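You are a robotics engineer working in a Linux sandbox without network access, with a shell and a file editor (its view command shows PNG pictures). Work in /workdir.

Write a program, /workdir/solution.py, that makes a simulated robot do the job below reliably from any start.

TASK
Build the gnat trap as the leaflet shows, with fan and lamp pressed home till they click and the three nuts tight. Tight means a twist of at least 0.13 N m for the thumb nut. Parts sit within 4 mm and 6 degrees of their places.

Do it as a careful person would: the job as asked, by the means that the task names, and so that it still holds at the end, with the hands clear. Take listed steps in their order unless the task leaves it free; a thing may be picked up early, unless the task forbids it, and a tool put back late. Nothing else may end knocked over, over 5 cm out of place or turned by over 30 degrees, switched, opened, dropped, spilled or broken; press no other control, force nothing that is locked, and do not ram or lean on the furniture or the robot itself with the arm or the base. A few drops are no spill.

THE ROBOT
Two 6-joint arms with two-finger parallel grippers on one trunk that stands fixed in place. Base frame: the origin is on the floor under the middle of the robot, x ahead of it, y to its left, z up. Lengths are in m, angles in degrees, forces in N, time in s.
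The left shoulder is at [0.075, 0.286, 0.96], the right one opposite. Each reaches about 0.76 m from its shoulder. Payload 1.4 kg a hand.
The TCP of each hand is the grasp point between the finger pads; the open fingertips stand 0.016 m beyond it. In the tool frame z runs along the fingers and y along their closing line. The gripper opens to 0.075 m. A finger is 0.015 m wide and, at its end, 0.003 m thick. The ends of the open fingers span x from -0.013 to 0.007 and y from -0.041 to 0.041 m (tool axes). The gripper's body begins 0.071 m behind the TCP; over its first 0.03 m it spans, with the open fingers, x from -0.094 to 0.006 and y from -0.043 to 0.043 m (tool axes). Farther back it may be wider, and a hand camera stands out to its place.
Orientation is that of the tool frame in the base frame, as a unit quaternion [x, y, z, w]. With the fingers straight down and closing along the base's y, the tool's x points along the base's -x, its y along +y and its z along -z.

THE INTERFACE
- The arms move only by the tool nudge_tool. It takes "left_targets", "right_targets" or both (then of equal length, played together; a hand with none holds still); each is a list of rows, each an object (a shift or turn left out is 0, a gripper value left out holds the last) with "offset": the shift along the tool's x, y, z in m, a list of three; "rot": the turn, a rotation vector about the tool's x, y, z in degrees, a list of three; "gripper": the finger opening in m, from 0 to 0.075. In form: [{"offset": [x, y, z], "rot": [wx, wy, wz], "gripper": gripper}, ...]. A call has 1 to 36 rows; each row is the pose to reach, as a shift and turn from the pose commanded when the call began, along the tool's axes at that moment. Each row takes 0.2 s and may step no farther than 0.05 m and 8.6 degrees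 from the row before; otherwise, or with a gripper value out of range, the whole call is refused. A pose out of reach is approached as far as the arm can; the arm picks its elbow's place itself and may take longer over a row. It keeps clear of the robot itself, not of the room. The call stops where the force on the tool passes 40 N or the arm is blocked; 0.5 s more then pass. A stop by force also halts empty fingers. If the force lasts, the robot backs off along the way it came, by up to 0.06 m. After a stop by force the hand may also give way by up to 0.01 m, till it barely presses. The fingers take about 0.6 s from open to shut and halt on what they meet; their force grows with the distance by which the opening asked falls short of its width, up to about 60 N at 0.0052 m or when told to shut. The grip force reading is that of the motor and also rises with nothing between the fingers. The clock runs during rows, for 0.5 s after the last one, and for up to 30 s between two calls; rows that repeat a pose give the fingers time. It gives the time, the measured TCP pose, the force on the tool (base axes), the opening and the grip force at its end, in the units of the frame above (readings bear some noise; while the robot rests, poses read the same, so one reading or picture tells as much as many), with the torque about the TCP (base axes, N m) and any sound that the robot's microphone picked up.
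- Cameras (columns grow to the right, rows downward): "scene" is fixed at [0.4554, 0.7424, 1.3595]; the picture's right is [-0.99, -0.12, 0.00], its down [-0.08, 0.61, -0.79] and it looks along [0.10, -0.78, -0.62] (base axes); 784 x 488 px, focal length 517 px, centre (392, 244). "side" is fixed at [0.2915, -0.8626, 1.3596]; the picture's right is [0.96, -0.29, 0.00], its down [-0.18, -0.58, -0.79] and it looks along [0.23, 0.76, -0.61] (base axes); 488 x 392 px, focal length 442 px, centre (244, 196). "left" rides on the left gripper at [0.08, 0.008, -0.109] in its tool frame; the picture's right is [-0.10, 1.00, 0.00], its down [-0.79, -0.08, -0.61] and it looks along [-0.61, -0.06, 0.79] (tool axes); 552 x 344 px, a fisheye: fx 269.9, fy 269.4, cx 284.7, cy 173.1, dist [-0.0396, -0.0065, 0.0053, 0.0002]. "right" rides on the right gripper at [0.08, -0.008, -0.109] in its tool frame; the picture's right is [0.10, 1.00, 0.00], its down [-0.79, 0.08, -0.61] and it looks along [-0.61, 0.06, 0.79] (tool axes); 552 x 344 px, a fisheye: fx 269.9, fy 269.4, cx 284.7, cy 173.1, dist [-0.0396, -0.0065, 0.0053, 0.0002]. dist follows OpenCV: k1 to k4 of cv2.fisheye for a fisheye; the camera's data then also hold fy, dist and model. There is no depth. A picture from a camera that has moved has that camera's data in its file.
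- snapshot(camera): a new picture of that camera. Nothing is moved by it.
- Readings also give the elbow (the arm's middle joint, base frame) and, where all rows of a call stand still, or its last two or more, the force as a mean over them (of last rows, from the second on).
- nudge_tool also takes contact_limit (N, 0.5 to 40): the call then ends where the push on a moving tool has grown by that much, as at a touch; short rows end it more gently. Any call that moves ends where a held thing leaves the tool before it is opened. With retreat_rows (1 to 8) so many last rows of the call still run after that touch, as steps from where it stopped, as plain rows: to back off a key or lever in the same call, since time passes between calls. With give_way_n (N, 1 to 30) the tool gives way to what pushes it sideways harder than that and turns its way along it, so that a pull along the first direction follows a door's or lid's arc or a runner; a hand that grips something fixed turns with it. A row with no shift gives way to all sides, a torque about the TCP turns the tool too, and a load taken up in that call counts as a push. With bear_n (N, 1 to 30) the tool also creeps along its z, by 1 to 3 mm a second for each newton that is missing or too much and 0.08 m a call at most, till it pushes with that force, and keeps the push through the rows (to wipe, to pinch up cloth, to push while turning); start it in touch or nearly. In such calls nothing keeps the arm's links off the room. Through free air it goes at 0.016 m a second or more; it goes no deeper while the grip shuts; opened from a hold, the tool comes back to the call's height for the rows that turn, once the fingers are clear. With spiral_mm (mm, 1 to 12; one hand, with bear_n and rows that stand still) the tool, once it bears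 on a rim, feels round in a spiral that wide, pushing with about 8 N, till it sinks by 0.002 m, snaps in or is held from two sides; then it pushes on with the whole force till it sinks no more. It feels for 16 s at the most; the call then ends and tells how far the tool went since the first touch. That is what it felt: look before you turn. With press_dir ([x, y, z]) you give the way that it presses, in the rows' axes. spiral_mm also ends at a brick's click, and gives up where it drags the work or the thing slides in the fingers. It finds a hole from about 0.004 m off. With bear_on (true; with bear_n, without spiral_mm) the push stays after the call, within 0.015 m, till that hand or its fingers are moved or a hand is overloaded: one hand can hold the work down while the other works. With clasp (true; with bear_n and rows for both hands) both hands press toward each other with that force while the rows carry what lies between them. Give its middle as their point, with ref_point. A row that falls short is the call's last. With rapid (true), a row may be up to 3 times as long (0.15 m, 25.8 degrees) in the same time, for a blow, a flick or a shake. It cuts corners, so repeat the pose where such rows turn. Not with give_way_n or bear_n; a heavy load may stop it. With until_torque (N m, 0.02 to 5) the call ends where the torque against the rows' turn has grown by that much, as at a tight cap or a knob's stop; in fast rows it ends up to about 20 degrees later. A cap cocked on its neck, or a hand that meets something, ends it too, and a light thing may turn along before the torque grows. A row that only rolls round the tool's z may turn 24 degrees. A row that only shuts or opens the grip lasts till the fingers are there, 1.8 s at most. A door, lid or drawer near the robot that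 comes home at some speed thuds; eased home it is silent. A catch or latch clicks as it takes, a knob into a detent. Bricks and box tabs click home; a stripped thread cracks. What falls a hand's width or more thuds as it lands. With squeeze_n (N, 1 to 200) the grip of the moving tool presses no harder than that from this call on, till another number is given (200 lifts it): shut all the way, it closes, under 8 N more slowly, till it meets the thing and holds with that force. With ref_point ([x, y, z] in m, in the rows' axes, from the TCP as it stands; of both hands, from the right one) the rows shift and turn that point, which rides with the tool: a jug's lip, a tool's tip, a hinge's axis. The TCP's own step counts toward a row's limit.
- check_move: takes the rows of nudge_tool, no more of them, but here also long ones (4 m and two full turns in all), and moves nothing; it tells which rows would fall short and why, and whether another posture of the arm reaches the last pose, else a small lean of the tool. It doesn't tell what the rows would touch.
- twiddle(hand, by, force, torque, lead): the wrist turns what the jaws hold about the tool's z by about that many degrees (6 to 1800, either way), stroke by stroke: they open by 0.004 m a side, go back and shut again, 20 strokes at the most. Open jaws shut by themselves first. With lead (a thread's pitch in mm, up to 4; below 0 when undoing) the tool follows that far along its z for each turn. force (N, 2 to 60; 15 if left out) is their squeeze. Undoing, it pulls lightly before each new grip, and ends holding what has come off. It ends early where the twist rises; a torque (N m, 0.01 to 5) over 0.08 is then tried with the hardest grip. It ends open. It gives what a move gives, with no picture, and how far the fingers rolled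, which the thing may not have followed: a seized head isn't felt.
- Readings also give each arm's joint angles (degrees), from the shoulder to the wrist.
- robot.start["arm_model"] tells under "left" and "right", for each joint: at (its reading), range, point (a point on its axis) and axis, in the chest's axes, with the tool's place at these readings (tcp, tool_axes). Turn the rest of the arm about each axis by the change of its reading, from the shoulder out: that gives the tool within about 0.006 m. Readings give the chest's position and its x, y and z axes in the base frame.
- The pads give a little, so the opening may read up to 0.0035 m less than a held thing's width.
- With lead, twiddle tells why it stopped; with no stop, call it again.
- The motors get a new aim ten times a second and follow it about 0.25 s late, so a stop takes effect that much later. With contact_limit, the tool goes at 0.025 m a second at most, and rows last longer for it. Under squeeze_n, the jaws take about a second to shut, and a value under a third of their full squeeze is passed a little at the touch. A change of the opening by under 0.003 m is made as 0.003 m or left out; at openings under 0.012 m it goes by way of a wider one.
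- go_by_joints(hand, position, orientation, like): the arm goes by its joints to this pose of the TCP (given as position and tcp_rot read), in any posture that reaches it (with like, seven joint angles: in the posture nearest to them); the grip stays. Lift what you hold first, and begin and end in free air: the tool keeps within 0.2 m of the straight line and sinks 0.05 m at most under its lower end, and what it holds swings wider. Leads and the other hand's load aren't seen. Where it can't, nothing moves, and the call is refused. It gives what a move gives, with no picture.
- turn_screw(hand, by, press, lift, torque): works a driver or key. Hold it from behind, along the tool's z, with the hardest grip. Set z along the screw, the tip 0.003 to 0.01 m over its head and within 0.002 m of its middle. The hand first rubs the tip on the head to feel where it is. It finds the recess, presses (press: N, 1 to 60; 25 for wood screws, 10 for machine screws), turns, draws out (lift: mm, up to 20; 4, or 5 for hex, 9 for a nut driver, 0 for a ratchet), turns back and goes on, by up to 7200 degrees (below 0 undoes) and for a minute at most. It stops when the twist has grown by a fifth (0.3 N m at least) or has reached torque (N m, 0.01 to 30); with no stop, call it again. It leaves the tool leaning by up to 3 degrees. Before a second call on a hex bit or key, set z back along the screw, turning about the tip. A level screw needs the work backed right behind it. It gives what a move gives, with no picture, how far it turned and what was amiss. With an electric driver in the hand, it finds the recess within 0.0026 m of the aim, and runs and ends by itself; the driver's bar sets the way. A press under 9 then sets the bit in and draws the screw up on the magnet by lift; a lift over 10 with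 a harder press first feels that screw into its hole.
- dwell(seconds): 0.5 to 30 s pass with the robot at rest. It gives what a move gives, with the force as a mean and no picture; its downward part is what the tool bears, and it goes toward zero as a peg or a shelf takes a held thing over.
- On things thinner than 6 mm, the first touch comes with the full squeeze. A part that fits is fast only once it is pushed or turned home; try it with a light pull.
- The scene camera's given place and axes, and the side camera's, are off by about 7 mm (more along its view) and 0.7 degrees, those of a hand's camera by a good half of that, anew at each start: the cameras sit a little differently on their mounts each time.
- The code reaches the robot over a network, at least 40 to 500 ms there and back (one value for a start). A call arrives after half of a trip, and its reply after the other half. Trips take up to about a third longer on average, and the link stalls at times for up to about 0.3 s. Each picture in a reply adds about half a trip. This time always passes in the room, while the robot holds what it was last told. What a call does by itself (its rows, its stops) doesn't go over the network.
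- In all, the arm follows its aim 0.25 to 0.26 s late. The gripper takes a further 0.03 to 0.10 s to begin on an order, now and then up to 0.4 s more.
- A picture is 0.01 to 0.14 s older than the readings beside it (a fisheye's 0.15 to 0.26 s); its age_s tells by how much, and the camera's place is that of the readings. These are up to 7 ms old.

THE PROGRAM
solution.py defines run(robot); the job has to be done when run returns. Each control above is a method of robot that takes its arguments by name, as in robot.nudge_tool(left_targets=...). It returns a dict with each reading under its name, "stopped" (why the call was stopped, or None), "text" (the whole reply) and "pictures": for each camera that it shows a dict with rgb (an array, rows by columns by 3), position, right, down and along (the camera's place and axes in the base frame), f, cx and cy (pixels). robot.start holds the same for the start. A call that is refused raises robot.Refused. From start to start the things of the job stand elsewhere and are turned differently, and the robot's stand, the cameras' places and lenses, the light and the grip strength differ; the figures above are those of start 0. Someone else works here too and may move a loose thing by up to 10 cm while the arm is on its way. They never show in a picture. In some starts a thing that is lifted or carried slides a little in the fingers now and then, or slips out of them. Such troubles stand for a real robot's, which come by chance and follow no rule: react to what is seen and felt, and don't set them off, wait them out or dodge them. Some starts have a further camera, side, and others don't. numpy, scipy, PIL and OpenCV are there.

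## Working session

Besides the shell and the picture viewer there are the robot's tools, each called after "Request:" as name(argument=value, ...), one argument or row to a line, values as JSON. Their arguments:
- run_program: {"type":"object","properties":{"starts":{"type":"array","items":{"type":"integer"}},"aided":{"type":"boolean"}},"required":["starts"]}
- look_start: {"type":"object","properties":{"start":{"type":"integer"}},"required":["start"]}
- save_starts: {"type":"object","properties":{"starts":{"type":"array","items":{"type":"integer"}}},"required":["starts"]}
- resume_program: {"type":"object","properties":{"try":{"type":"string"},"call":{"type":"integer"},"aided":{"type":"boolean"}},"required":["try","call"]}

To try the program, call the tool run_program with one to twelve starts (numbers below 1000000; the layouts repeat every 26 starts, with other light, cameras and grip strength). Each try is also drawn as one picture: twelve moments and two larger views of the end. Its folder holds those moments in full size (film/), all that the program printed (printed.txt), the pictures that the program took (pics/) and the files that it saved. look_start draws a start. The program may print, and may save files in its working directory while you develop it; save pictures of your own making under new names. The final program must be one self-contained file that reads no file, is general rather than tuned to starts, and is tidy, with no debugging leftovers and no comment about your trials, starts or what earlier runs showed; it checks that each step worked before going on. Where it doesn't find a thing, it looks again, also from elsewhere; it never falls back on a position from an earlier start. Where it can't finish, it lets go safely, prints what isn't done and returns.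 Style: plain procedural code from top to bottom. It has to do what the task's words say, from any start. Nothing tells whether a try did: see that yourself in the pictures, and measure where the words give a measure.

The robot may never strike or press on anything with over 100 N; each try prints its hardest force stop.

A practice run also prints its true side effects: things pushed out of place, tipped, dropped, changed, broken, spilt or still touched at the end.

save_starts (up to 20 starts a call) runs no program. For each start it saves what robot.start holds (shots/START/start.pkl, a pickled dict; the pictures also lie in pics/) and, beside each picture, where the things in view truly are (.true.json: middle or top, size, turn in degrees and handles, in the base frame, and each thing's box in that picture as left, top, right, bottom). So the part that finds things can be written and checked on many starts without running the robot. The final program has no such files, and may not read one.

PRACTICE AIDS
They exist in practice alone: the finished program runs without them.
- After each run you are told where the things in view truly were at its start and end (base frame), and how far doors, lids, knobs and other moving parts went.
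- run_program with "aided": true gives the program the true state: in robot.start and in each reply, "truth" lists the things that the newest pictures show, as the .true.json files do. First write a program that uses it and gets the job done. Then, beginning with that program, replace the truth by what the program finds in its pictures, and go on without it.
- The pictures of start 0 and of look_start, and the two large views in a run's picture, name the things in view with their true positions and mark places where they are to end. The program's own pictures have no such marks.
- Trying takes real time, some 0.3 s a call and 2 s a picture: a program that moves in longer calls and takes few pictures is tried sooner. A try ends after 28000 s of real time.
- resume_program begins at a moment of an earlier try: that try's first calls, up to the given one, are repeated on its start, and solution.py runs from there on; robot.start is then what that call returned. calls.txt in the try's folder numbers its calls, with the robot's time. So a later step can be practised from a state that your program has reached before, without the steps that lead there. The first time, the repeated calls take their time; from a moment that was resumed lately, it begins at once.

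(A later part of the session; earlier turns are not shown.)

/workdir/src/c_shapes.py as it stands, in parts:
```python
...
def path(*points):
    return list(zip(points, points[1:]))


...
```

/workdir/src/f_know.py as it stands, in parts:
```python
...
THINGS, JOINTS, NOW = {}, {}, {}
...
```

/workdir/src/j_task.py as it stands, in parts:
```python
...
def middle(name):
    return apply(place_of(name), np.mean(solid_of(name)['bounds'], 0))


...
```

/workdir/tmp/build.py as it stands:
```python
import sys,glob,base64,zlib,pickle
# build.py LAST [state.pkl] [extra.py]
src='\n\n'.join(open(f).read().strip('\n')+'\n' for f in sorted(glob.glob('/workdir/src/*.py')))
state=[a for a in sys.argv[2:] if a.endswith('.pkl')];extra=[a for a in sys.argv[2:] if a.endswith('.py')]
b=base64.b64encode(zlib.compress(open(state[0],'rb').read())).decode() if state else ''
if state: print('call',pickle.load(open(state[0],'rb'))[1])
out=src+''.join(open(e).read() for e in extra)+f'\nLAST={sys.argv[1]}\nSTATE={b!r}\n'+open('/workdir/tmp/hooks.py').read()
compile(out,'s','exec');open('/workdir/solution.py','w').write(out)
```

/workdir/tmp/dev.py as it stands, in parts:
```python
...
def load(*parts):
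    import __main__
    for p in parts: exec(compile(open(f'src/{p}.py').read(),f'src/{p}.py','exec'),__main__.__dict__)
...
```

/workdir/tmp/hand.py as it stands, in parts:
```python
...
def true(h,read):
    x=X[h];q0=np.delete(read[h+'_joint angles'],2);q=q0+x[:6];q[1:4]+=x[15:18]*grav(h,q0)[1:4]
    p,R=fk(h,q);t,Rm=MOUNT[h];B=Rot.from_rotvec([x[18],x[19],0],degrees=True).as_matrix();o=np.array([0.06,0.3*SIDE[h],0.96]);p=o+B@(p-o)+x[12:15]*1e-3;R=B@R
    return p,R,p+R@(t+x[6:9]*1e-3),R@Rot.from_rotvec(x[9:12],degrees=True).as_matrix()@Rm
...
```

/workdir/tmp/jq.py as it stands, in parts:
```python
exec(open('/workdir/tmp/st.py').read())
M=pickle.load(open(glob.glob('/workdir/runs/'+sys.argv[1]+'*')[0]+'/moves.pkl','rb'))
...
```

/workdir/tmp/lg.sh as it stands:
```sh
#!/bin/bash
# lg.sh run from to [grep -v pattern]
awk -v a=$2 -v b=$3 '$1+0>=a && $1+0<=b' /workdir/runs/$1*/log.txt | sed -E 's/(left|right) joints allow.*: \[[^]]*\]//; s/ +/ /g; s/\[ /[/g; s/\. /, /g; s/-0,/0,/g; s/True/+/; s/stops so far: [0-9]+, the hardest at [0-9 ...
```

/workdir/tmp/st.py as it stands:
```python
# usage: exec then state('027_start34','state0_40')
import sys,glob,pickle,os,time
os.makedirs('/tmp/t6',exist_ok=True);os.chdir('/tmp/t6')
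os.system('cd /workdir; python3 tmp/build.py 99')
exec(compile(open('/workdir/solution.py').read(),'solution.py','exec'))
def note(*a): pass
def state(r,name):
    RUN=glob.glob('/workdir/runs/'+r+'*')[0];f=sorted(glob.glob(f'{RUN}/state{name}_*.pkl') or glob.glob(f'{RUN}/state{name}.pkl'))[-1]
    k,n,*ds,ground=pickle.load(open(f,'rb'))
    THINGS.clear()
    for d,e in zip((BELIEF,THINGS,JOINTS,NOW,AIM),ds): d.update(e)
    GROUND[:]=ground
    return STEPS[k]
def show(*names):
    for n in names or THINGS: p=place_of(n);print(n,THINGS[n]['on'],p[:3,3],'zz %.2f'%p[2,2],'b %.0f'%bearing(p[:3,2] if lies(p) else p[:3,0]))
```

```bash
cd /workdir; n=$(grep -n "slipped" runs/027_start31/log.txt | head -1 | cut -d: -f1); sed -n "$((n-22)),$((n+2))p" runs/027_start31/log.txt | cut -c1-260; W=150 tmp/lg.sh 027_start36 340 480 'see |find|miss |held' | grep -vE "^ *[0-9]+ [lr] [0-9]+ t" | head -60
```

```text
 729   see r729 base True 0.66 548 [ 0.6 -0.4  0.3  0.  -0.  -0.2] chi 1
 729   see l728 long14 True 0.96 49 [ 0.4 -0.  -0.6  1.3 -0.2  0. ] chi 1
 729   see r729 long14 True 0.82 57 [ 0.1  1.3  0.6 -0.8 -0.1  0. ] chi 2
 729 seen [True] [ 0.4  1.2  0.1  0.5 -0.3 -0. ]
 730   . r 26 t1623 z280.8 F [ 2.6 -1.6  1.7] T-0.02 gap20.6/0 
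 731   . l 21 t1628 z282.1 F [-0.6 -1.2 -1.3] T-0.02 gap74.9/0 
 731 == step 14 the roof real 3154 cpu 435
 731 plan roof right 45 1.1
 732   . r 2 t1634 z281.2 F [-0.1 -0.5  0.8] T0.06 gap37.7/0 
 733   . r 21 t1638 z130.6 F [ 5.2  1.  -0.2] T0.02 gap37.7/0 
 734   see r734 roof True 0.66 175 [ 0.6 -0.1 -0.3  0.  -0.  -0.2] chi 0
 735   . r 9 t1641 z91.8 F [ 2.6  0.6 -1.3] T0.02 gap37.7/0 
 736   see r736 roof True 0.70 168 [-1.8  0.1 -0.6  0.1  0.1 -0.6] chi 1
 737   . r 7 t1644 z46.1 F [-3.4 -0.7  0.3] T0.01 gap37.7/0 
 738   see r738 roof True 0.67 224 [-0.8  0.3 -0.7 -0.   0.2  0.3] chi 3
 739   . r 2 t1645 z45.0 F [ 1.5  0.  -0.7] T0.00 gap37.7/0 
 740   . r 2 t1646 z45.1 F [-2.9 -0.6  0.7] T-0.05 gap24.0/26 30 
 741   . r 2 t1648 z48.2 F [ 2.4 -0.1 -2.7] T0.00 gap24.0/26 
 742   held roof  [ 1.1  0.4 -0.7 -0.2  0.1 -0.1] 0.69 | still 0.69
 743   . r 5 t1650 z76.1 F [ 1.2  0.6 -2.6] T0.02 gap24.0/26 
 743 lag [ 4.4  1.   0.7 -0.2  0.4  0.1]
 744   . r 33 t1655 z242.4 F [-2.3 -0.8 -2. ] T0.04 gap0.0/27 heard: thud stopped in row 15 (right hand): the held thing left the tool; the commanded pose is now the measured one
 744 TROUBLE a part slipped out of the fingers 1049
 745   . r 2 t1656 z242.2 F [-0.1  0.7 -0.1] T-0.02 gap0.0/27 
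 746   . r 2 t1658 z242.2 F [ 0.3 -0.9  0.2] T0.00 gap37.9/0 
 347 down 142 [2.1 2.7 7.6] 5.2
 355 down 142 [2.6 1.1 6.6] 5.4
 363 down 142 [2, 1.5 6.2] 1.9
 364 down 129 [2.6 2.3 6.3] 1.8
 365 down 94 [3.5 3.1 8.1] 1.4
 373 down 142 [3.3 2.3 8.7] 3.6
 374 TROUBLE the short does not go in 1503
 403 lag [-7.3 2.4 0.6 -0.6 -1.7 0.2]
 405 lag [2.9 5.7 -5.9 -0.7 1.5 0.9]
 428 survey missing []
 428 == step 3 a short spacer real 2151 cpu 313
 428 plan short 15 left 60 1.1
 464 down 142 [-0.2 -0.3 -0.4] 0.9
 465 down 129 [0.6 0.6 0.5] 1.2
 466 down 94 [0.4 0.4 -0.4] 0.8
 467 down 54 [0.3 -0.1 -0.2] 0.0
 468 down 0.0 [0.9 0.3 -1.9] 9.3
 472 seen [+] [0.3 -0.1 -0.2 0.2 -0.1 0, ]
 474 == step 4 a short spacer real 2358 cpu 360
 474 TROUBLE no hand can take the short 1569
```

```bash
cd /workdir; ls shots; for r in 019_start0 023_start30; do n=$(grep -n "left the tool" runs/$r/log.txt | head -1 | cut -d: -f1); sed -n "$((n-12)),$((n+1))p" runs/$r/log.txt | grep -v " see " | cut -c1-200; echo; done; cat tmp/truth.py
```

```text
0
1
10
11
12
13
14
15
16
17
18
19
2
20
21
22
23
24
25
3
4
5
6
7
8
9
 692   . r 23 t1477 z187.9 F [-1.9 -2.3 -0.6] T0.10 gap19.8/17 {'rapid': True, 'squeeze_n': 20} 
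 692 lag [-0.5  0.3  0.4] [ 0.3 -2.7  0.4] [ 0.  7. 10.]
 693    truth base [589. -62.  87.] -90.0 0 
 693    truth  nut [ 557. -117.  173.] -90.0 0 
 694   . r 23 t1484 z188.1 F [-2.1 -2.7 -0.6] T0.03 gap19.8/15 {'rapid': True, 'squeeze_n': 20} 
 694 lag [-0.5  0.2 -0.1] [-0.2 -2.3  0.8] [ 7. -5.  3.]
 695    truth base [589. -62.  87.] -90.0 0 
 695    truth  nut [ 557. -117.  173.] -95.0 0 
 696   . r 23 t1491 z188.6 F [-2.9 -3.1  0. ] T-0.02 gap19.9/16 {'rapid': True, 'squeeze_n': 20} 
 696 lag [-0.4 -0.2 -0.1] [-0.3 -2.4  1.6] [ 5.  3. -2.]
 697    truth base [589. -62.  87.] -90.0 0 
 697    truth  nut [ 557. -117.  173.] -96.0 0 
 698   . r 23 t1498 z195.1 F [-0.8 -0.5  0.6] T-0.05 gap0.0/46 {'rapid': True, 'squeeze_n': 20} stopped in row 21 (right hand): the held thing left the tool; the commanded pose is now the measured one
 698 lag [-1.2 -2.9 -1.1] [ 9.1 -6.4  8.3] [ 1.  0. -5.]

 215   . l 2 t607 z283.7 F [1.1 1.  0.3] T0.02 gap17.4/0 
 216   . l 23 t613 z104.3 F [-3.3  0.3  0.2] T0.05 gap17.4/0 
 218   . l 7 t616 z71.4 F [ 3.   0.3 -1. ] T0.02 gap17.4/0 
 220   . l 7 t618 z27.2 F [-0.8  0.   0.9] T0.04 gap17.4/0 
 222   . l 2 t620 z25.4 F [-2.   0.3  1.2] T0.03 gap17.4/0 
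 223   . l 2 t622 z25.7 F [0.  0.1 1. ] T0.05 gap5.0/30 30 
 224   . l 2 t623 z27.4 F [-2.   0.  -0.8] T-0.02 gap5.0/30 
 226   . l 4 t626 z47.6 F [ 1.4  0.5 -2.1] T-0.07 gap5.0/30 
 227   . l 21 t628 z100.2 F [ 2.1 -0.2 -0.4] T0.00 gap0.0/25 stopped in row 5 (left hand): the held thing left the tool; the commanded pose is now the measured one
 227 TROUBLE a part slipped out of the fingers 987

import json
def true_things(s):
    out=[]
    for f in glob.glob(f'shots/{s}/**/*.true.json',recursive=True):
        for t in json.load(open(f))['things']:
            if not any(o['name']==t['name'] and norm(np.subtract(o['centre'],t['centre']))<.003 for o in out): out.append(t)
    return out
```

```bash
cd /workdir; cat > tmp/q1.py <<'E'
exec(open('/workdir/tmp/st.py').read())
import json
def true_things(s):
    out=[]
    for f in glob.glob(f'/workdir/shots/{s}/**/*.true.json',recursive=True):
        for t in json.load(open(f))['things']:
            if not any(o['name']==t['name'] and norm(np.subtract(o['centre'],t['centre']))<.003 for o in out): out.append(t)
    return out
for r in range(31,43):
    state(f'027_start{r}',0)
    out=[]
    for t in true_things(r%26):
        c=np.multiply(t['centre'],1000)-[0,0,720]
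        d={n:norm((middle(n)-c)[:2]) for n in THINGS}
        n=min(d,key=d.get)
        if d[n]>8 and 'leaf' not in t['name']: out.append((t['name'],c[:2].round(),n,round(d[n])))
    print(r,out)
for k in (0,6,9):
    state('027_start33',k);show('lamp','block')
E
python3 tmp/q1.py
```

```text
31 [('gnat trap base', array([567.,  50.]), 'base', 12), ('catch cup', array([497., 216.]), 'cup', 9), ('scent lure', array([571., 335.]), 'lure', 11), ('fan duct', array([642., 233.]), 'duct', 24), ('lamp grid', array([572., 429.]), 'grid', 11), ('rain roof', array([ 613., -143.]), 'roof', 17), ('short spacer', array([ 597., -366.]), 'short 19', 20), ('long spacer', array([ 478., -122.]), 'long 14', 14), ('short spacer', array([ 448., -321.]), 'short 18', 18), ('long spacer', array([ 475., -172.]), 'long 16', 14), ('short spacer', array([354., -72.]), 'short 17', 11), ('long spacer', array([ 473., -222.]), 'long 15', 16), ('thumb nut', array([433., -36.]), 'nut 12', 12), ('thumb nut', array([ 353., -265.]), 'nut 13', 15)]
32 [('gnat trap base', array([ 522., -168.]), 'base', 10), ('catch cup', array([350.,   9.]), 'cup', 10), ('scent lure', array([347., -70.]), 'lure', 9), ('fan duct', array([525.,  66.]), 'duct', 26), ('lamp grid', array([630., 227.]), 'grid', 18), ('rain roof', array([ 547., -408.]), 'roof', 10), ('fan rotor', array([356., 142.]), 'rotor', 12), ('violet lamp', array([271., 145.]), 'lamp', 13), ('thumb nut', array([ 528., -598.]), 'nut 12', 11), ('thumb nut', array([ 537., -548.]), 'nut 11', 10)]
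33 [('fan duct', array([544., 183.]), 'duct', 24), ('rain roof', array([ 644., -338.]), 'roof', 12), ('short spacer', array([ 501., -226.]), 'short 19', 10), ('long spacer', array([ 428., -218.]), 'long 16', 8), ('short spacer', array([ 412., -379.]), 'short 17', 9), ('long spacer', array([ 409., -264.]), 'long 15', 9), ('short spacer', array([ 498., -484.]), 'short 18', 12), ('long spacer', array([ 390., -311.]), 'long 14', 9), ('thumb nut', array([ 460., -386.]), 'nut 12', 10), ('thumb nut', array([618., -63.]), 'nut 11', 9)]
34 [('gnat trap base', array([ 500., -157.]), 'base', 19), ('catch cup', array([452.,  19.]), 'cup', 19), ('scent lure', array([467., 144.]), 'lure', 23), ('fan duct', array([650.,  38.]), 'duct', 26), ('lamp grid', array([531., 277.]), 'grid', 26), ('rain roof', array([ 545., -364.]), 'roof', 21), ('short spacer', array([ 318., -226.]), 'short 17', 13), ('long spacer', array([ 399., -313.]), 'long 15', 16), ('short spacer', array([ 356., -212.]), 'short 19', 14), ('long spacer', array([ 399., -363.]), 'long 16', 16), ('short spacer', array([ 414., -546.]), 'short 18', 19), ('long spacer', array([ 399., -413.]), 'long 14', 16), ('fan rotor', array([396., 227.]), 'rotor', 23), ('violet lamp', array([305.,  75.]), 'lamp', 17), ('thumb nut', array([ 539., -615.]), 'nut 11', 23), ('thumb nut', array([ 466., -542.]), 'nut 12', 20)]
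35 [('catch cup', array([393., 406.]), 'cup', 10), ('fan duct', array([538., 135.]), 'duct', 8), ('lamp grid', array([569., 346.]), 'grid', 12), ('rain roof', array([ 591., -309.]), 'roof', 10), ('fan rotor', array([451., 300.]), 'rotor', 9)]
36 [('gnat trap base', array([588.,   8.]), 'base', 14), ('catch cup', array([360.,  39.]), 'cup', 10), ('scent lure', array([552., 142.]), 'lure', 16), ('fan duct', array([500., 343.]), 'duct', 38), ('lamp grid', array([330., 239.]), 'grid', 14), ('rain roof', array([ 528., -332.]), 'roof', 12), ('short spacer', array([ 491., -177.]), 'short 19', 11), ('long spacer', array([ 372., -224.]), 'long 14', 8), ('short spacer', array([ 521., -110.]), 'short 18', 12), ('short spacer', array([ 448., -511.]), 'short 17', 13), ('long spacer', array([ 364., -323.]), 'long 16', 8), ('fan rotor', array([445., 210.]), 'rotor', 14), ('thumb nut', array([ 613., -497.]), 'nut 12', 16), ('thumb nut', array([ 524., -525.]), 'nut 11', 15)]
37 [('fan duct', array([654., 141.]), 'duct', 27)]
38 [('gnat trap base', array([490., -60.]), 'base', 10), ('catch cup', array([412., 105.]), 'cup', 11), ('scent lure', array([380., 272.]), 'lure', 11), ('fan duct', array([553., 160.]), 'duct', 25), ('lamp grid', array([550., 295.]), 'grid', 11), ('rain roof', array([ 587., -303.]), 'roof', 10), ('short spacer', array([646., -81.]), 'short 19', 9), ('long spacer', array([ 392., -195.]), 'long 16', 10), ('short spacer', array([ 276., -174.]), 'short 17', 9), ('long spacer', array([ 393., -245.]), 'long 15', 10), ('short spacer', array([ 352., -201.]), 'short 18', 10), ('long spacer', array([ 394., -295.]), 'long 14', 10), ('fan rotor', array([478., 417.]), 'rotor', 12), ('violet lamp', array([ 354., -123.]), 'lamp', 10), ('thumb nut', array([ 511., -519.]), 'nut 11',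 9), ('thumb nut', array([ 447., -195.]), 'nut 13', 10)]
39 [('gnat trap base', array([ 496., -105.]), 'base', 9), ('fan duct', array([524.,  82.]), 'duct', 8), ('lamp grid', array([590., 255.]), 'grid', 10), ('rain roof', array([ 635., -443.]), 'roof', 17), ('short spacer', array([ 629., -171.]), 'short 19', 13), ('long spacer', array([ 432., -264.]), 'long 14', 10), ('short spacer', array([ 351., -423.]), 'short 17', 12), ('long spacer', array([ 431., -314.]), 'long 16', 11), ('long spacer', array([ 429., -364.]), 'long 15', 12), ('violet lamp', array([ 523., -304.]), 'lamp', 12), ('thumb nut', array([ 368., -489.]), 'nut 12', 14)]
40 [('gnat trap base', array([637., -47.]), 'base', 10), ('catch cup', array([447.,  89.]), 'cup', 10), ('scent lure', array([362., 218.]), 'lure', 12), ('fan duct', array([595., 141.]), 'duct', 21), ('lamp grid', array([742., 275.]), 'grid', 11), ('rain roof', array([ 619., -288.]), 'roof', 10), ('short spacer', array([480.,   6.]), 'short 18', 11), ('long spacer', array([ 472., -187.]), 'long 16', 10), ('short spacer', array([ 737., -335.]), 'short 19', 10), ('long spacer', array([ 474., -237.]), 'long 14', 10), ('short spacer', array([ 379., -350.]), 'short 17', 9), ('long spacer', array([ 476., -287.]), 'long 15', 9), ('fan rotor', array([416., 300.]), 'rotor', 11), ('violet lamp', array([459., -68.]), 'lamp', 10), ('thumb nut', array([ 360., -138.]), 'nut 13', 10), ('thumb nut', array([ 479., -373.]), 'nut 11', 8)]
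41 [('gnat trap base', array([ 484., -114.]), 'base', 10), ('catch cup', array([359.,  87.]), 'cup', 12), ('scent lure', array([455., 154.]), 'lure', 13), ('fan duct', array([596.,  97.]), 'duct', 29), ('lamp grid', array([535., 266.]), 'grid', 15), ('rain roof', array([ 610., -334.]), 'roof', 10), ('short spacer', array([ 450., -228.]), 'short 18', 8), ('short spacer', array([ 638., -499.]), 'short 17', 10), ('fan rotor', array([383., 318.]), 'rotor', 15), ('violet lamp', array([441., 206.]), 'lamp', 13), ('thumb nut', array([ 377., -232.]), 'nut 13', 9)]
42 [('gnat trap base', array([570., -61.]), 'base', 15), ('catch cup', array([456., 209.]), 'cup', 16), ('scent lure', array([601., 225.]), 'lure', 17), ('fan duct', array([659., 119.]), 'duct', 16), ('lamp grid', array([760., 332.]), 'grid', 17), ('rain roof', array([ 632., -267.]), 'roof', 13), ('short spacer', array([ 554., -441.]), 'short 18', 12), ('long spacer', array([ 480., -221.]), 'long 15', 13), ('short spacer', array([ 615., -445.]), 'short 19', 12), ('long spacer', array([ 480., -271.]), 'long 16', 13), ('short spacer', array([ 396., -111.]), 'short 17', 15), ('long spacer', array([ 479., -321.]), 'long 14', 13), ('fan rotor', array([455., 112.]), 'rotor', 17), ('violet lamp', array([400.,  31.]), 'lamp', 15), ('thumb nut', array([ 420., -155.]), 'nut 13', 14), ('thumb nut', array([ 554., -514.]), 'nut 12', 11)]
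lamp None [283.6 -60.5  11. ] zz 0.04 b 61
block None [340.3 -34.5  -0.3] zz 1.00 b -1
lamp None [285.9 -61.4   9.5] zz 0.04 b 63
block None [342.3 -35.2  -0.9] zz 1.00 b -1
lamp None [284.4 -60.6  11.1] zz 0.03 b 61
block None [341.4 -34.6  -0.6] zz 1.00 b -1
```

```bash
cd /workdir; cat tmp/x5.py; grep -vE "^ *[0-9]+   (\.|see)" runs/029_start41/log.txt | cut -c1-170 | head -120
```

```text
def tighten(rod):
    robot=ROBOT['robot'];NOW.update(robot.start)
    for h in SIDE: AIM[h],JOINTS[h]=reading(h),joints_for(h,reading(h))
    foot = (place_of('base') @ on_rod(rod, NUT_SEAT + 3))[:3, 3]
    name = min(THINGS, key=lambda name: norm(place_of(name)[:3, 3] - foot))
    THINGS[name]['pose'][Z,3]=167.4
    hand, grip, first, last = swing_for(shift(foot), obstacles([name]))
    def tool(heading, height=0): return shift(place_of(name)[:3, 3] + height * UP) @ spin(Z, heading) @ grip
    def arc(start, end, force=0):
        shares = smooth_shares(3 + math.ceil(abs(end - start) / 15))
        return [command(hand, tool(start + (end - start) * share), force) for share in [*shares[1:], 1, 1]]
    def truth(tag):
        T=[]
        for _ in range(2):
            play(hand,[AIM[hand]]*2,touch=True);T.append(np.r_[NOW[hand+'_torque'],NOW[hand+'_wrist_force']])
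        t=robot.snapshot(camera=hand)['truth'];t=t['things'] if isinstance(t,dict) else t
        b=[x for x in t if 'base' in x['name']];n=[x for x in t if 'nut' in x['name'] and x['centre'][2]>0.8]
        T=np.mean(T,0)
        note('X',tag,'head %.1f'%bearing(place_of(hand)[:3,Y]),'T %.2f %.2f %.2f'%tuple(T[:3]),'F',T[3:],'gap %.1f'%gap_of(hand),'nut',[(x['yaw'],x['centre'][2]) for x in n],'base',[(x['yaw'],x['tilt'],x['centre'][:2]) for x in b])
    turned=2000
    for force in FORCES:
        for _ in range(2):
            loosen('base', 3, 3);look(list(SIDE),'base',name)
        slide(hand, tool(first), step=4)
        truth('open')
        play(hand,[0] + [command(hand, tool(first), force*f) for f in (.25,.5,.75,1,1,1)],touch=True,rapid=True,squeeze_n=200)
        truth('shut')
        b0=None;h=first
        while h>last:
            play(hand,arc(h,h-10,force),touch=True,rapid=True);h-=10;turned+=10
            truth(turned)
            t=robot.snapshot(camera=hand)['truth'] if 0 else None
        play(hand,[command(hand, tool(h), force*f) for f in (.6,.25,0,0)]+[NUT_GAP],touch=True)
        truth('let')
        play(hand, arc(last, first), rapid=True)
    raise KeyError('end')
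FORCES=(20,20,20)
STEPS[16]=('x',tighten,0)
 706 == step 16 x real 0 cpu 0
 714 X open head 150.3 T 0.00 -0.03 -0.01 F [1.1 0.6 0.4] gap 30.4 nut [(64.0, 0.893)] base [(-87.0, 0, [0.479, -0.117])]
 718 X shut head 150.0 T 0.15 -0.05 -0.04 F [ 0.2 -0.4 19.6] gap 20.6 nut [(63.0, 0.893)] base [(-87.0, 0, [0.479, -0.117])]
 722 X 2010 head 140.6 T 0.17 -0.22 0.03 F [-1.8 -1.3 18.9] gap 20.6 nut [(54.0, 0.893)] base [(-87.0, 0, [0.479, -0.117])]
 726 X 2020 head 130.7 T 0.15 -0.18 0.09 F [-0.8 -0.7 19.3] gap 20.6 nut [(45.0, 0.893)] base [(-87.0, 0, [0.479, -0.117])]
 730 X 2030 head 120.7 T 0.17 -0.10 0.05 F [ 0.8 -0.2 18.9] gap 20.6 nut [(35.0, 0.893)] base [(-87.0, 0, [0.479, -0.117])]
 734 X 2040 head 110.7 T 0.10 -0.17 0.04 F [ 0.7 -0.2 18.2] gap 20.6 nut [(25.0, 0.893)] base [(-87.0, 0, [0.479, -0.117])]
 738 X 2050 head 100.9 T 0.08 -0.20 0.06 F [-1.5 -1.2 18.5] gap 20.6 nut [(15.0, 0.893)] base [(-87.0, 0, [0.479, -0.117])]
 742 X 2060 head 90.9 T 0.08 -0.17 0.05 F [-0.5 -1.1 17.4] gap 20.6 nut [(5.0, 0.893)] base [(-87.0, 0, [0.479, -0.117])]
 746 X 2070 head 80.9 T 0.03 -0.15 0.04 F [-0.9 -0.7 19. ] gap 20.6 nut [(-4.0, 0.893)] base [(-87.0, 0, [0.479, -0.117])]
 750 X 2080 head 70.8 T 0.01 -0.16 0.06 F [-0.9 -1.1 18.6] gap 20.6 nut [(-14.0, 0.893)] base [(-87.0, 0, [0.479, -0.117])]
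 754 X 2090 head 60.7 T -0.04 -0.02 -0.01 F [-0.9 -1.  17.9] gap 20.6 nut [(-24.0, 0.893)] base [(-87.0, 0, [0.479, -0.117])]
 758 X 2100 head 50.6 T 0.05 -0.12 0.03 F [-1.5 -1.9 17.6] gap 20.6 nut [(-34.0, 0.893)] base [(-87.0, 0, [0.479, -0.117])]
 762 X let head 50.5 T -0.01 0.00 -0.01 F [ 2.4  1.2 -0.2] gap 30.6 nut [(-33.0, 0.893)] base [(-87.0, 0, [0.479, -0.117])]
 771 X open head 149.9 T -0.04 -0.01 -0.04 F [-2.2 -0.1  0. ] gap 30.6 nut [(-33.0, 0.893)] base [(-87.0, 0, [0.479, -0.117])]
 775 X shut head 150.3 T 0.08 0.01 0.01 F [ 0.3  0.9 18.7] gap 20.6 nut [(-34.0, 0.893)] base [(-87.0, 0, [0.479, -0.117])]
 779 X 2110 head 141.2 T 0.12 -0.11 0.07 F [ 0.8 -0.8 18.2] gap 20.6 nut [(-43.0, 0.893)] base [(-87.0, 0, [0.479, -0.117])]
 783 X 2120 head 131.1 T 0.15 -0.14 0.09 F [ 0.8 -0.8 18.6] gap 20.6 nut [(-53.0, 0.893)] base [(-87.0, 0, [0.479, -0.117])]
 787 X 2130 head 121.3 T 0.10 -0.10 0.12 F [ 0.8 -0.8 18.4] gap 20.6 nut [(-63.0, 0.893)] base [(-87.0, 0, [0.479, -0.117])]
 791 X 2140 head 111.8 T 0.10 -0.17 0.23 F [ 0.4 -1.4 18.2] gap 20.6 nut [(-73.0, 0.893)] base [(-87.0, 0, [0.479, -0.117])]
 795 X 2150 head 102.2 T 0.06 -0.13 0.33 F [-0.6 -0.6 18.4] gap 20.6 nut [(-81.0, 0.893)] base [(-87.0, 0, [0.479, -0.117])]
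 799 X 2160 head 91.8 T 0.13 -0.16 0.17 F [-1.6 -1.2 18.1] gap 20.6 nut [(-91.0, 0.893)] base [(-87.0, 0, [0.479, -0.117])]
 803 X 2170 head 81.7 T -0.01 -0.14 0.17 F [ 0.  -1.  17.2] gap 20.6 nut [(-101.0, 0.893)] base [(-87.0, 0, [0.479, -0.117])]
 807 X 2180 head 71.8 T -0.08 -0.07 0.20 F [-0.3 -0.5 17.7] gap 20.6 nut [(-111.0, 0.893)] base [(-87.0, 0, [0.479, -0.117])]
 811 X 2190 head 61.5 T -0.08 0.04 0.14 F [ 1.  -0.1 19. ] gap 20.6 nut [(-121.0, 0.893)] base [(-87.0, 0, [0.479, -0.117])]
 815 X 2200 head 52.1 T -0.12 0.08 0.23 F [ 0.8 -0.6 18.8] gap 20.8 nut [(-130.0, 0.893)] base [(-87.0, 0, [0.479, -0.117])]
 819 X let head 50.5 T 0.04 -0.02 0.03 F [ 0.9  0.3 -0.4] gap 29.8 nut [(-131.0, 0.893)] base [(-88.0, 0, [0.479, -0.116])]
 828 X open head 150.0 T -0.01 0.01 -0.01 F [-1.7 -0.7  0.2] gap 29.8 nut [(-131.0, 0.893)] base [(-88.0, 0, [0.479, -0.116])]
 832 X shut head 150.6 T 0.14 -0.03 0.07 F [ 1.1  0.1 18.5] gap 20.2 nut [(-131.0, 0.893)] base [(-88.0, 0, [0.479, -0.116])]
 836 X 2210 head 141.5 T 0.21 -0.11 0.20 F [ 1.4 -1.3 18.2] gap 20.6 nut [(-132.0, 0.893)] base [(-88.0, 0, [0.479, -0.116])]
 840 X 2220 head 131.9 T 0.20 -0.22 0.22 F [-1.2 -1.3 17.4] gap 20.6 nut [(-141.0, 0.893)] base [(-88.0, 0, [0.479, -0.116])]
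 844 X 2230 head 122.0 T 0.08 -0.10 0.23 F [ 2.2 -0.2 17.9] gap 20.6 nut [(-150.0, 0.893)] base [(-88.0, 0, [0.479, -0.116])]
 848 X 2240 head 112.0 T 0.13 -0.07 0.29 F [ 1.5 -1.1 18.1] gap 20.6 nut [(-160.0, 0.893)] base [(-88.0, 0, [0.479, -0.116])]
 852 X 2250 head 102.5 T 0.03 -0.16 0.29 F [-1.1 -1.4 16.5] gap 20.6 nut [(-169.0, 0.893)] base [(-88.0, 0, [0.479, -0.116])]
 856 X 2260 head 92.2 T 0.06 -0.11 0.29 F [-1.4 -1.6 19.6] gap 20.6 nut [(-177.0, 0.893)] base [(-88.0, 0, [0.479, -0.116])]
 860 X 2270 head 82.0 T 0.10 -0.12 0.20 F [-0.8 -1.3 18.9] gap 20.6 nut [(179.0, 0.893)] base [(-88.0, 0, [0.479, -0.116])]
 864 X 2280 head 71.1 T -0.10 -0.17 0.08 F [-0.8 -0.5 17.1] gap 19.8 nut [(179.0, 0.893)] base [(-88.0, 0, [0.479, -0.116])]
 868 X 2290 head 61.8 T -0.08 0.07 0.20 F [ 0.7  0.3 19.5] gap 19.4 nut [(176.0, 0.893)] base [(-88.0, 0, [0.479, -0.116])]
 872 X 2300 head 51.9 T -0.12 0.03 0.14 F [-1.6 -1.1 18.2] gap 19.4 nut [(166.0, 0.893)] base [(-88.0, 0, [0.479, -0.116])]
 876 X let head 50.6 T 0.01 0.01 -0.01 F [1.6 0.9 0.6] gap 30.2 nut [(166.0, 0.893)] base [(-88.0, 0, [0.479, -0.116])]
 877 Traceback (most recent call last):
  File "solution.py", line 1864, in run
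    try: _run(Spy(robot))
         ~~~~^^^^^^^^^^^^
  File "solution.py", line 1747, in run
    action(*details)
    ~~~~~~^^^^^^^^^^
  File "solution.py", line 1798, in tighten
    raise KeyError('end')
KeyError: 'end'

 877 == end real 761 cpu 5
```

```bash
cd /workdir; grep -E "^ *[0-9]+ (twist|idle|tight|nut z|plan turn)" runs/027_start41/log.txt runs/027_start42/log.txt runs/027_start38/log.txt runs/027_start35/log.txt runs/027_start39/log.txt | sed -E 's/runs.027_start//; s/.log.txt: *[0-9]+//' | awk '{ if ($2=="twist") printf "%s:%.2f ", $3, $4; else if ($2=="idle") printf "| "; else if ($2=="plan") printf "\n%s %s %s %s %s: ", $1,$6,$7,$8,$9; else if ($2=="tight") printf " => %s", $0 }' | cut -c1-520; echo; sed -n 1,400p runs/027_start41/log.txt | head -0; W=120 tmp/lg.sh 027_start41 715 740 'see |held'
```

```text
41 right 35 60.0 -40.0: | 2125.0:0.13 2140.0:0.24 2155.0:0.12 2170.0:0.12 2185.0:0.21 2200.0:0.18 | 2215.0:0.23 2230.0:0.22  => 41 tight True 166.99 2230.0 base [ 485.8 -124.4] 1.99
41 right 35 50.0 -50.0: | 2125.0:0.09 2150.0:0.05 2175.0:0.10 2200.0:0.13 | 2215.0:0.15 2230.0:0.19 2245.0:0.17 2260.0:0.17 2275.0:0.17 2290.0:0.13 2300.0:0.15 | 2315.0:0.58 2330.0:0.27  => 41 tight True 167.0 2330.0 base [ 471.5 -129. ] -10.79
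41 right 35 30.0 -70.0: | 2125.0:0.06 2150.0:0.08 2175.0:0.11 2190.0:0.07 2200.0:0.12 | 2215.0:0.21 2230.0:0.26 2245.0:0.28  => 41 tight True 167.03 2245.0 base [ 467.8 -127.9] -12.91
42 right 55 72.5 -27.5: | 2125.0:0.01 2150.0:0.09 2175.0:0.04 2200.0:0.17 | 2215.0:0.17 2230.0:0.26 2245.0:0.15 2260.0:0.13 2275.0:0.17 2290.0:0.17 2300.0:0.22 | 2315.0:0.49 2330.0:0.49  => 42 tight True 166.99 2330.0 base [544.7 -65.3] -10.35
42 left 45 15.0 -85.0: | 2125.0:0.14 2140.0:0.15 2155.0:0.12 2170.0:0.15 2185.0:0.22 2200.0:0.25  => 42 tight True 166.85 2200.0 base [543.4 -67. ] -10.17
42 right 35 50.0 -50.0: | 2125.0:0.12 2140.0:0.18 2155.0:0.14 2170.0:0.15 2185.0:0.13 2200.0:0.14 | 2215.0:0.14 2230.0:0.19 2245.0:0.23 2260.0:0.24  => 42 tight True 166.96 2260.0 base [541.7 -64.6] -13.38
38 right 35 75.0 -25.0: | 2125.0:0.07 2150.0:0.07 2175.0:0.12 2190.0:0.11 2200.0:0.09 | 2225.0:0.09 2250.0:0.13 2265.0:0.10 2290.0:0.11 2300.0:0.10 | 2325.0:0.12 2340.0:0.20 2355.0:0.29 2370.0:0.49  => 38 tight True 167.07 2370.0 base [479.7 -60.3] -3.74
38 left 35 -10.0 -110.0: | 2125.0:0.06 2150.0:0.04 2175.0:0.06 2200.0:0.03 | 2225.0:0.09 2250.0:0.15 2265.0:0.11 2280.0:0.10 2300.0:0.13 | 2315.0:0.24 2330.0:0.29  => 38 tight True 166.92 2330.0 base [478.8 -61.1] -3.49
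38 right 35 40.0 -60.0: | 2125.0:0.06 2150.0:0.06 2175.0:0.05 2200.0:0.08 | 2225.0:0.04 2250.0:0.04 2275.0:0.07 2300.0:0.08 | 2325.0:0.23 2340.0:0.40  => 38 tight True 166.98 2340.0 base [475.  -60.3] -5.53
35 right 50 70.0 -30.0: | 2125.0:0.17 2140.0:0.27 2155.0:0.22  => 35 tight True 167.02 2155.0 base [530.1 -98.6] -6.32
35 right 35 65.0 -35.0: | 2125.0:0.11 2140.0:0.20 2155.0:0.19 2170.0:0.13 2185.0:0.19 2200.0:0.15 | 2215.0:0.28 2230.0:0.35  => 35 tight True 166.98 2230.0 base [529.8 -96.7] -6.0
35 right 35 40.0 -60.0: | 2125.0:0.07 2150.0:0.12 2165.0:0.12 2180.0:0.18 2195.0:0.18 2200.0:0.17 | 2215.0:0.63 2230.0:0.31  => 35 tight True 166.99 2230.0 base [524.5 -95.2] -9.55
39 right 35 65.0 -35.0: | 2125.0:0.06 2150.0:0.11 2165.0:0.20 2180.0:0.25 2195.0:-0.06 2200.0:0.13 | 2215.0:0.34 2230.0:0.26  => 39 tight True 167.0 2230.0 base [ 494.2 -113.2] -0.07
39 right 35 55.0 -45.0: | 2125.0:0.05 2150.0:0.23 2165.0:0.41  => 39 tight True 166.99 2165.0 base [ 494.  -111.3] 0.07
39 right 35 30.0 -70.0: | 2125.0:0.05 2150.0:0.16 2165.0:-0.08 2190.0:0.08 2200.0:0.09 | 2225.0:0.36 2240.0:0.27  => 39 tight True 167.01 2240.0 base [ 490.8 -111.5] -2.04

 715 r 13 t1630 z192.8 F [3.2 1.3 2.9] T0.02 gap20.6/33 + 35 
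 716 r 12 t1633 z190.8 F [-3.9 -0.8 -0.9] T-0.06 gap29.8/0 + 
 717 r 13 t1637 z192.7 F [-3.1 -1.6 -1.1] T0.06 gap19.5/31 + 35 
 718 r 12 t1640 z189.9 F [-2.5 -0.7 -0.1] T-0.05 gap29.6/0 + 
 719 r 13 t1644 z191.9 F [-2.6 -2.9 -0.9] T0.02 gap19.5/32 + 35 
 720 r 12 t1648 z189.2 F [-1.6 -0.1 -0.1] T-0.04 gap29.6/0 + 
 721 r 13 t1651 z190.6 F [1.7 0.7 0.1] T0.01 gap20.3/33 + 35 
 722 r 12 t1655 z189.1 F [-2.7 -0.6 -0.6] T-0.02 gap30.4/0 + 
 725 r 2 t1657 z187.8 F [5.7 1.2 0.1] T0.03 gap30.4/0 
 725 nut z 171.96 400.0 base [485.7 -124.8] 2.36
 726 r 13 t1661 z191.7 F [-2.2 -1.7 -2.6] T0.01 gap21.0/34 + 35 
 727 r 12 t1664 z188.8 F [-4.2 -0.9 -0.7] T0.02 gap29.9/0 + 
 728 r 13 t1668 z190.8 F [-2.7 -1.3 0.4] T0.03 gap20.8/34 + 35 
 729 r 12 t1671 z187.9 F [-3.7 -0.8 -0.5] T-0.01 gap29.8/0 + 
 730 r 13 t1675 z190.1 F [-4.3 -2.5 -0.5] T0.03 gap19.7/32 + 35 
 731 r 12 t1679 z188.3 F [-3.3 -0.8 -0.2] T-0.01 gap29.8/0 + 
 732 r 13 t1682 z190.3 F [-3.1 -1.9 -0.6] T0.02 gap19.7/31 + 35 
 733 r 12 t1686 z187.4 F [-6.6 -1.2 -1.2] T-0.02 gap29.8/0 + 
 736 r 2 t1688 z187.2 F [-0.4 -0.1 0.7] T-0.03 gap29.8/0 
 736 nut z 170.78 800.0 base [485.9 -124.8] 2.46
 737 r 13 t1692 z189.2 F [-2.3 -2.6 -1.9] T-0.01 gap20.3/32 + 35 
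 738 r 12 t1696 z188.0 F [-1.2 0.5 -0.3] T-0.01 gap30.4/0 + 
 739 r 13 t1699 z190.2 F [-2.9 -2.8 -1, ] T0.03 gap21.0/33 + 35 
 740 r 12 t1703 z187.1 F [-2.8 -0.8 -0.9] T0.02 gap29.9/0 + 
```

```bash
cd /workdir; grep -hE "stopped in" runs/02[1-7]*/log.txt | sed -E 's/.*stopped in row [0-9]+ \((left|right) hand\)//' | cut -c1-90 | sort | uniq -c; n=$(grep -n "TROUBLE" runs/027_start42/log.txt | head -1 | cut -d: -f1); sed -n "$((n-24)),$((n+1))p" runs/027_start42/log.txt | grep -v " see " | cut -c1-250; grep -h "plan lamp\|plan rotor\|plan press" runs/027_*/log.txt | cut -c6- | tr '\n' ';'; for s in 31 33 35 37 38 39 40 41 42; do echo -n "$s: "; grep -E "snap|click" runs/027_start$s/log.txt | grep -v "== step" | sed -E 's/.*F \[([^]]*)\].*/\1/' | awk '{printf "%s ", $NF}'; echo; done
```

```text
      3 : the arm was blocked (forearm on something outside); the commanded pose is now the measur
      2 : the arm was blocked; the commanded pose is now the measured one
      3 : the force on the tool passed its limit at 40 N (the readings are from after the stop); t
      2 : the held thing left the tool; the commanded pose is now the measured one
 523 down 4 [ 2.1 -1.   7.2] 3.7
 524   . l 3 t1066 z183.6 F [ 1.8 -2.  -2.2] T-0.02 gap19.7/28 
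 526   held lamp  [-0.3  0.  -0.4 -0.   1.3  0.1] 0.9 0.86 | still 0.9 0.86
 526 miss [-0.9  0.7  0.2]
 527   . l 2 t1069 z184.2 F [-0.1  1.2  0.8] T0.02 gap19.7/28 
 528   . l 6 t1071 z170.3 F [-0.5  1.4  1.8] T0.02 gap19.7/28 
 528 down 4 [ 0.2 -0.1 -0.9] 1.8
 529   . l 3 t1072 z167.9 F [-2.9  1.7  2.7] T-0.02 gap19.7/28 
 529 down 0.0 [ 0.7 -0.3  0.8] 2.7
 530   . l 17 t1076 z163.6 F [ 0.  -0.2  6.6] T-0.03 gap19.7/29 
 530 press 8 [ 3.6  0.2 -0.8  0.1  0.5  0.2]
 532   . l 14 t1080 z159.1 F [ 0.8  0.6 12.9] T0.01 gap19.7/29 
 532 press 14 [ 8.1  0.4 -1.6  0.1  1.3  0.3]
 534   . l 14 t1083 z153.4 F [-1.   1.2 18.6] T-0.03 gap19.7/29 
 534 press 20 [13.9  0.9 -3.6 -0.   2.4  0.8]
 536   . l 14 t1086 z165.1 F [-1.4  1.9  3.6] T0.02 gap19.7/29 stopped in row 12 (left hand): the arm was blocked; the commanded pose is now the measured one
 537   . l 2 t1087 z165.6 F [-1.5  0.3  2.9] T0.01 gap19.7/29 
 538   . l 2 t1088 z152.7 F [ 0.  -0.4  1.3] T-0.01 gap24.8/0 
 539   . l 9 t1091 z204.0 F [-0.4 -0.1 -2. ] T0.00 gap24.8/0 
 539 seen [] [-0.  0.  0.  0.  0. -0.]
 539 TROUBLE the hand met something 1089
 540   . l 2 t1092 z204.0 F [ 0.4 -0.8 -1.1] T-0.01 gap34.7/0 
plan rotor left 25 1.0;plan lamp left 70 1.5;plan rotor left 25 0.9;plan rotor left 25 0.8;plan rotor left 45 1.6;plan lamp right 40 2.1;plan rotor left 54 1.8;plan rotor left 25 0.9;plan lamp right 40 2.5;plan rotor left 40 1.5;plan lamp right 80 2.5;plan press lamp right 10 0.7;plan rotor left 50 1.6;plan lamp right 90 2.5;plan rotor left 40 1.6;plan lamp left 60 3.1;plan lamp left 90 2.3;plan rotor right 25 0.8;plan lamp left 80 1.4;plan press lamp right 25 1.5;31: 23.7 11.1 
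33: 22.4 
35: 21.4 20.7 
37: 22. 
38: 22.1 10.6 
39: 17.9 23.6 
40: 23.3 11.3 
41: 22.2 18.1 
42: 24.6 22. 
```

```bash
cd /workdir; W=150 tmp/lg.sh 027_start36 374 388 'find'; cat > tmp/q1.py <<'E'
exec(open('/workdir/tmp/st.py').read())
for f in sorted(glob.glob('/workdir/runs/027_start36/state[0-4]_*.pkl'),key=os.path.getmtime):
    n=os.path.basename(f)[5:-4];state('027_start36',n);print(n);show(*[k for k in THINGS if 'short' in k and THINGS[k]['on'] is None])
show('rack','lamp','block','base')
E
python3 tmp/q1.py
```

```text
 374 r 3 t784 z212.7 F [2.6 3.4 1, ] T-0.05 gap14.4/27 
 374 TROUBLE the short does not go in 1503
 375 r 2 t785 z212.6 F [1, 1.3 -0.5] T-0.01 gap14.4/27 
 376 r 4 t789 z235.1 F [-0.5 -0.1 -1.2] T0.00 gap14.4/27 
 377 r 23 t795 z102.8 F [-1.2 -0.1 1.2] T-0.01 gap14.4/27 
 378 held short17 [0.4 0, 0.5 0.1 0.1 -0.1] 0.96 | still 0.96
 378 see r378 short19 + 0.70 73 [-1.1 -1.8 -0.5 0, 0.1 0, ] chi 1
 378 see r378 block + 0.83 69 [0.3 0.2 -0.3 0, 0, -0.4] chi 0
 379 r 2 t798 z102.8 F [0.4 -0.5 1.4] T0.00 gap14.4/27 
 380 r 4 t799 z78.5 F [0, 0.2 1.7] T-0.03 gap14.4/27 
 381 r 14 t803 z40.7 F [-0.2 0, 1.9] T-0.01 gap14.4/27 
 382 r 2 t804 z40.3 F [-0.3 0.5 1, ] T-0.04 gap21.4/0 
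 383 see r383 short17 + 0.46 76 [-8.1 -1.1 -3.3 -0.1 0.7 0, ] chi 8 0.45 77 [-7.3 -0.5 -3.2 0, 0.6 0, ] chi 7
 384 r 8 t806 z103.9 F [-0.4 0, -1.8] T-0.01 gap21.4/0 
 385 r 20 t811 z282.1 F [-0.1 0.2 -0.8] T-0.02 gap21.4/0 
 386 l 2 t812 z271.5 F [0.5 -0.6 -0.4] T0.01 gap74.6/0 
 387 l 21 t817 z281.2 F [0.3 -0.1 -0.4] T-0.01 gap74.6/0 
 388 r 2 t818 z282.8 F [0.4 -0.4 -0.4] T0.02 gap31.4/0 
0_40
short 17 None [ 456.4 -501.4   -0.1] zz 1.00 b 0
short 18 None [518.8 -97.8  -0.6] zz 1.00 b -0
short 19 None [ 491.2 -166.2   -0.2] zz 1.00 b 0
1_78
short 17 None [ 456.4 -501.4   -0.1] zz 1.00 b 0
short 18 None [518.8 -97.8  -0.6] zz 1.00 b -0
short 19 None [ 491.2 -166.2   -0.2] zz 1.00 b 0
2_110
short 17 None [ 456.4 -501.4   -0.1] zz 1.00 b 0
short 18 None [518.8 -97.8  -0.6] zz 1.00 b -0
short 19 None [ 491.2 -166.2   -0.2] zz 1.00 b 0
3_216
short 17 None [ 456.4 -501.4   -0.1] zz 1.00 b 0
short 19 None [ 491.2 -166.2   -0.2] zz 1.00 b 0
3_428
short 15 None [ 490.6 -166.    -0.8] zz 1.00 b 0
short 16 None [ 360.4 -152.9    7.2] zz 0.04 b 18
4_474
short 16 None [ 360.4 -152.9    7.2] zz 0.04 b 18
4_516
short 15 None [ 360.8 -153.3    7.9] zz -0.01 b 19
4_558
short 15 None [ 360.8 -153.4    7.5] zz 0.01 b 18
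4_600
short 15 None [ 360.8 -152.6    7.3] zz 0.00 b 18
4_663
short 15 None [ 360.9 -153.2    7.8] zz 0.00 b 19
rack None [ 340.6 -264.2   -0.3] zz 1.00 b -3
lamp None [ 287.5 -117.9   11.2] zz -0.01 b 61
block None [341.7 -72.8  -0.8] zz 1.00 b 2
base None [577.1  36.2  -1. ] zz 1.00 b 19
```

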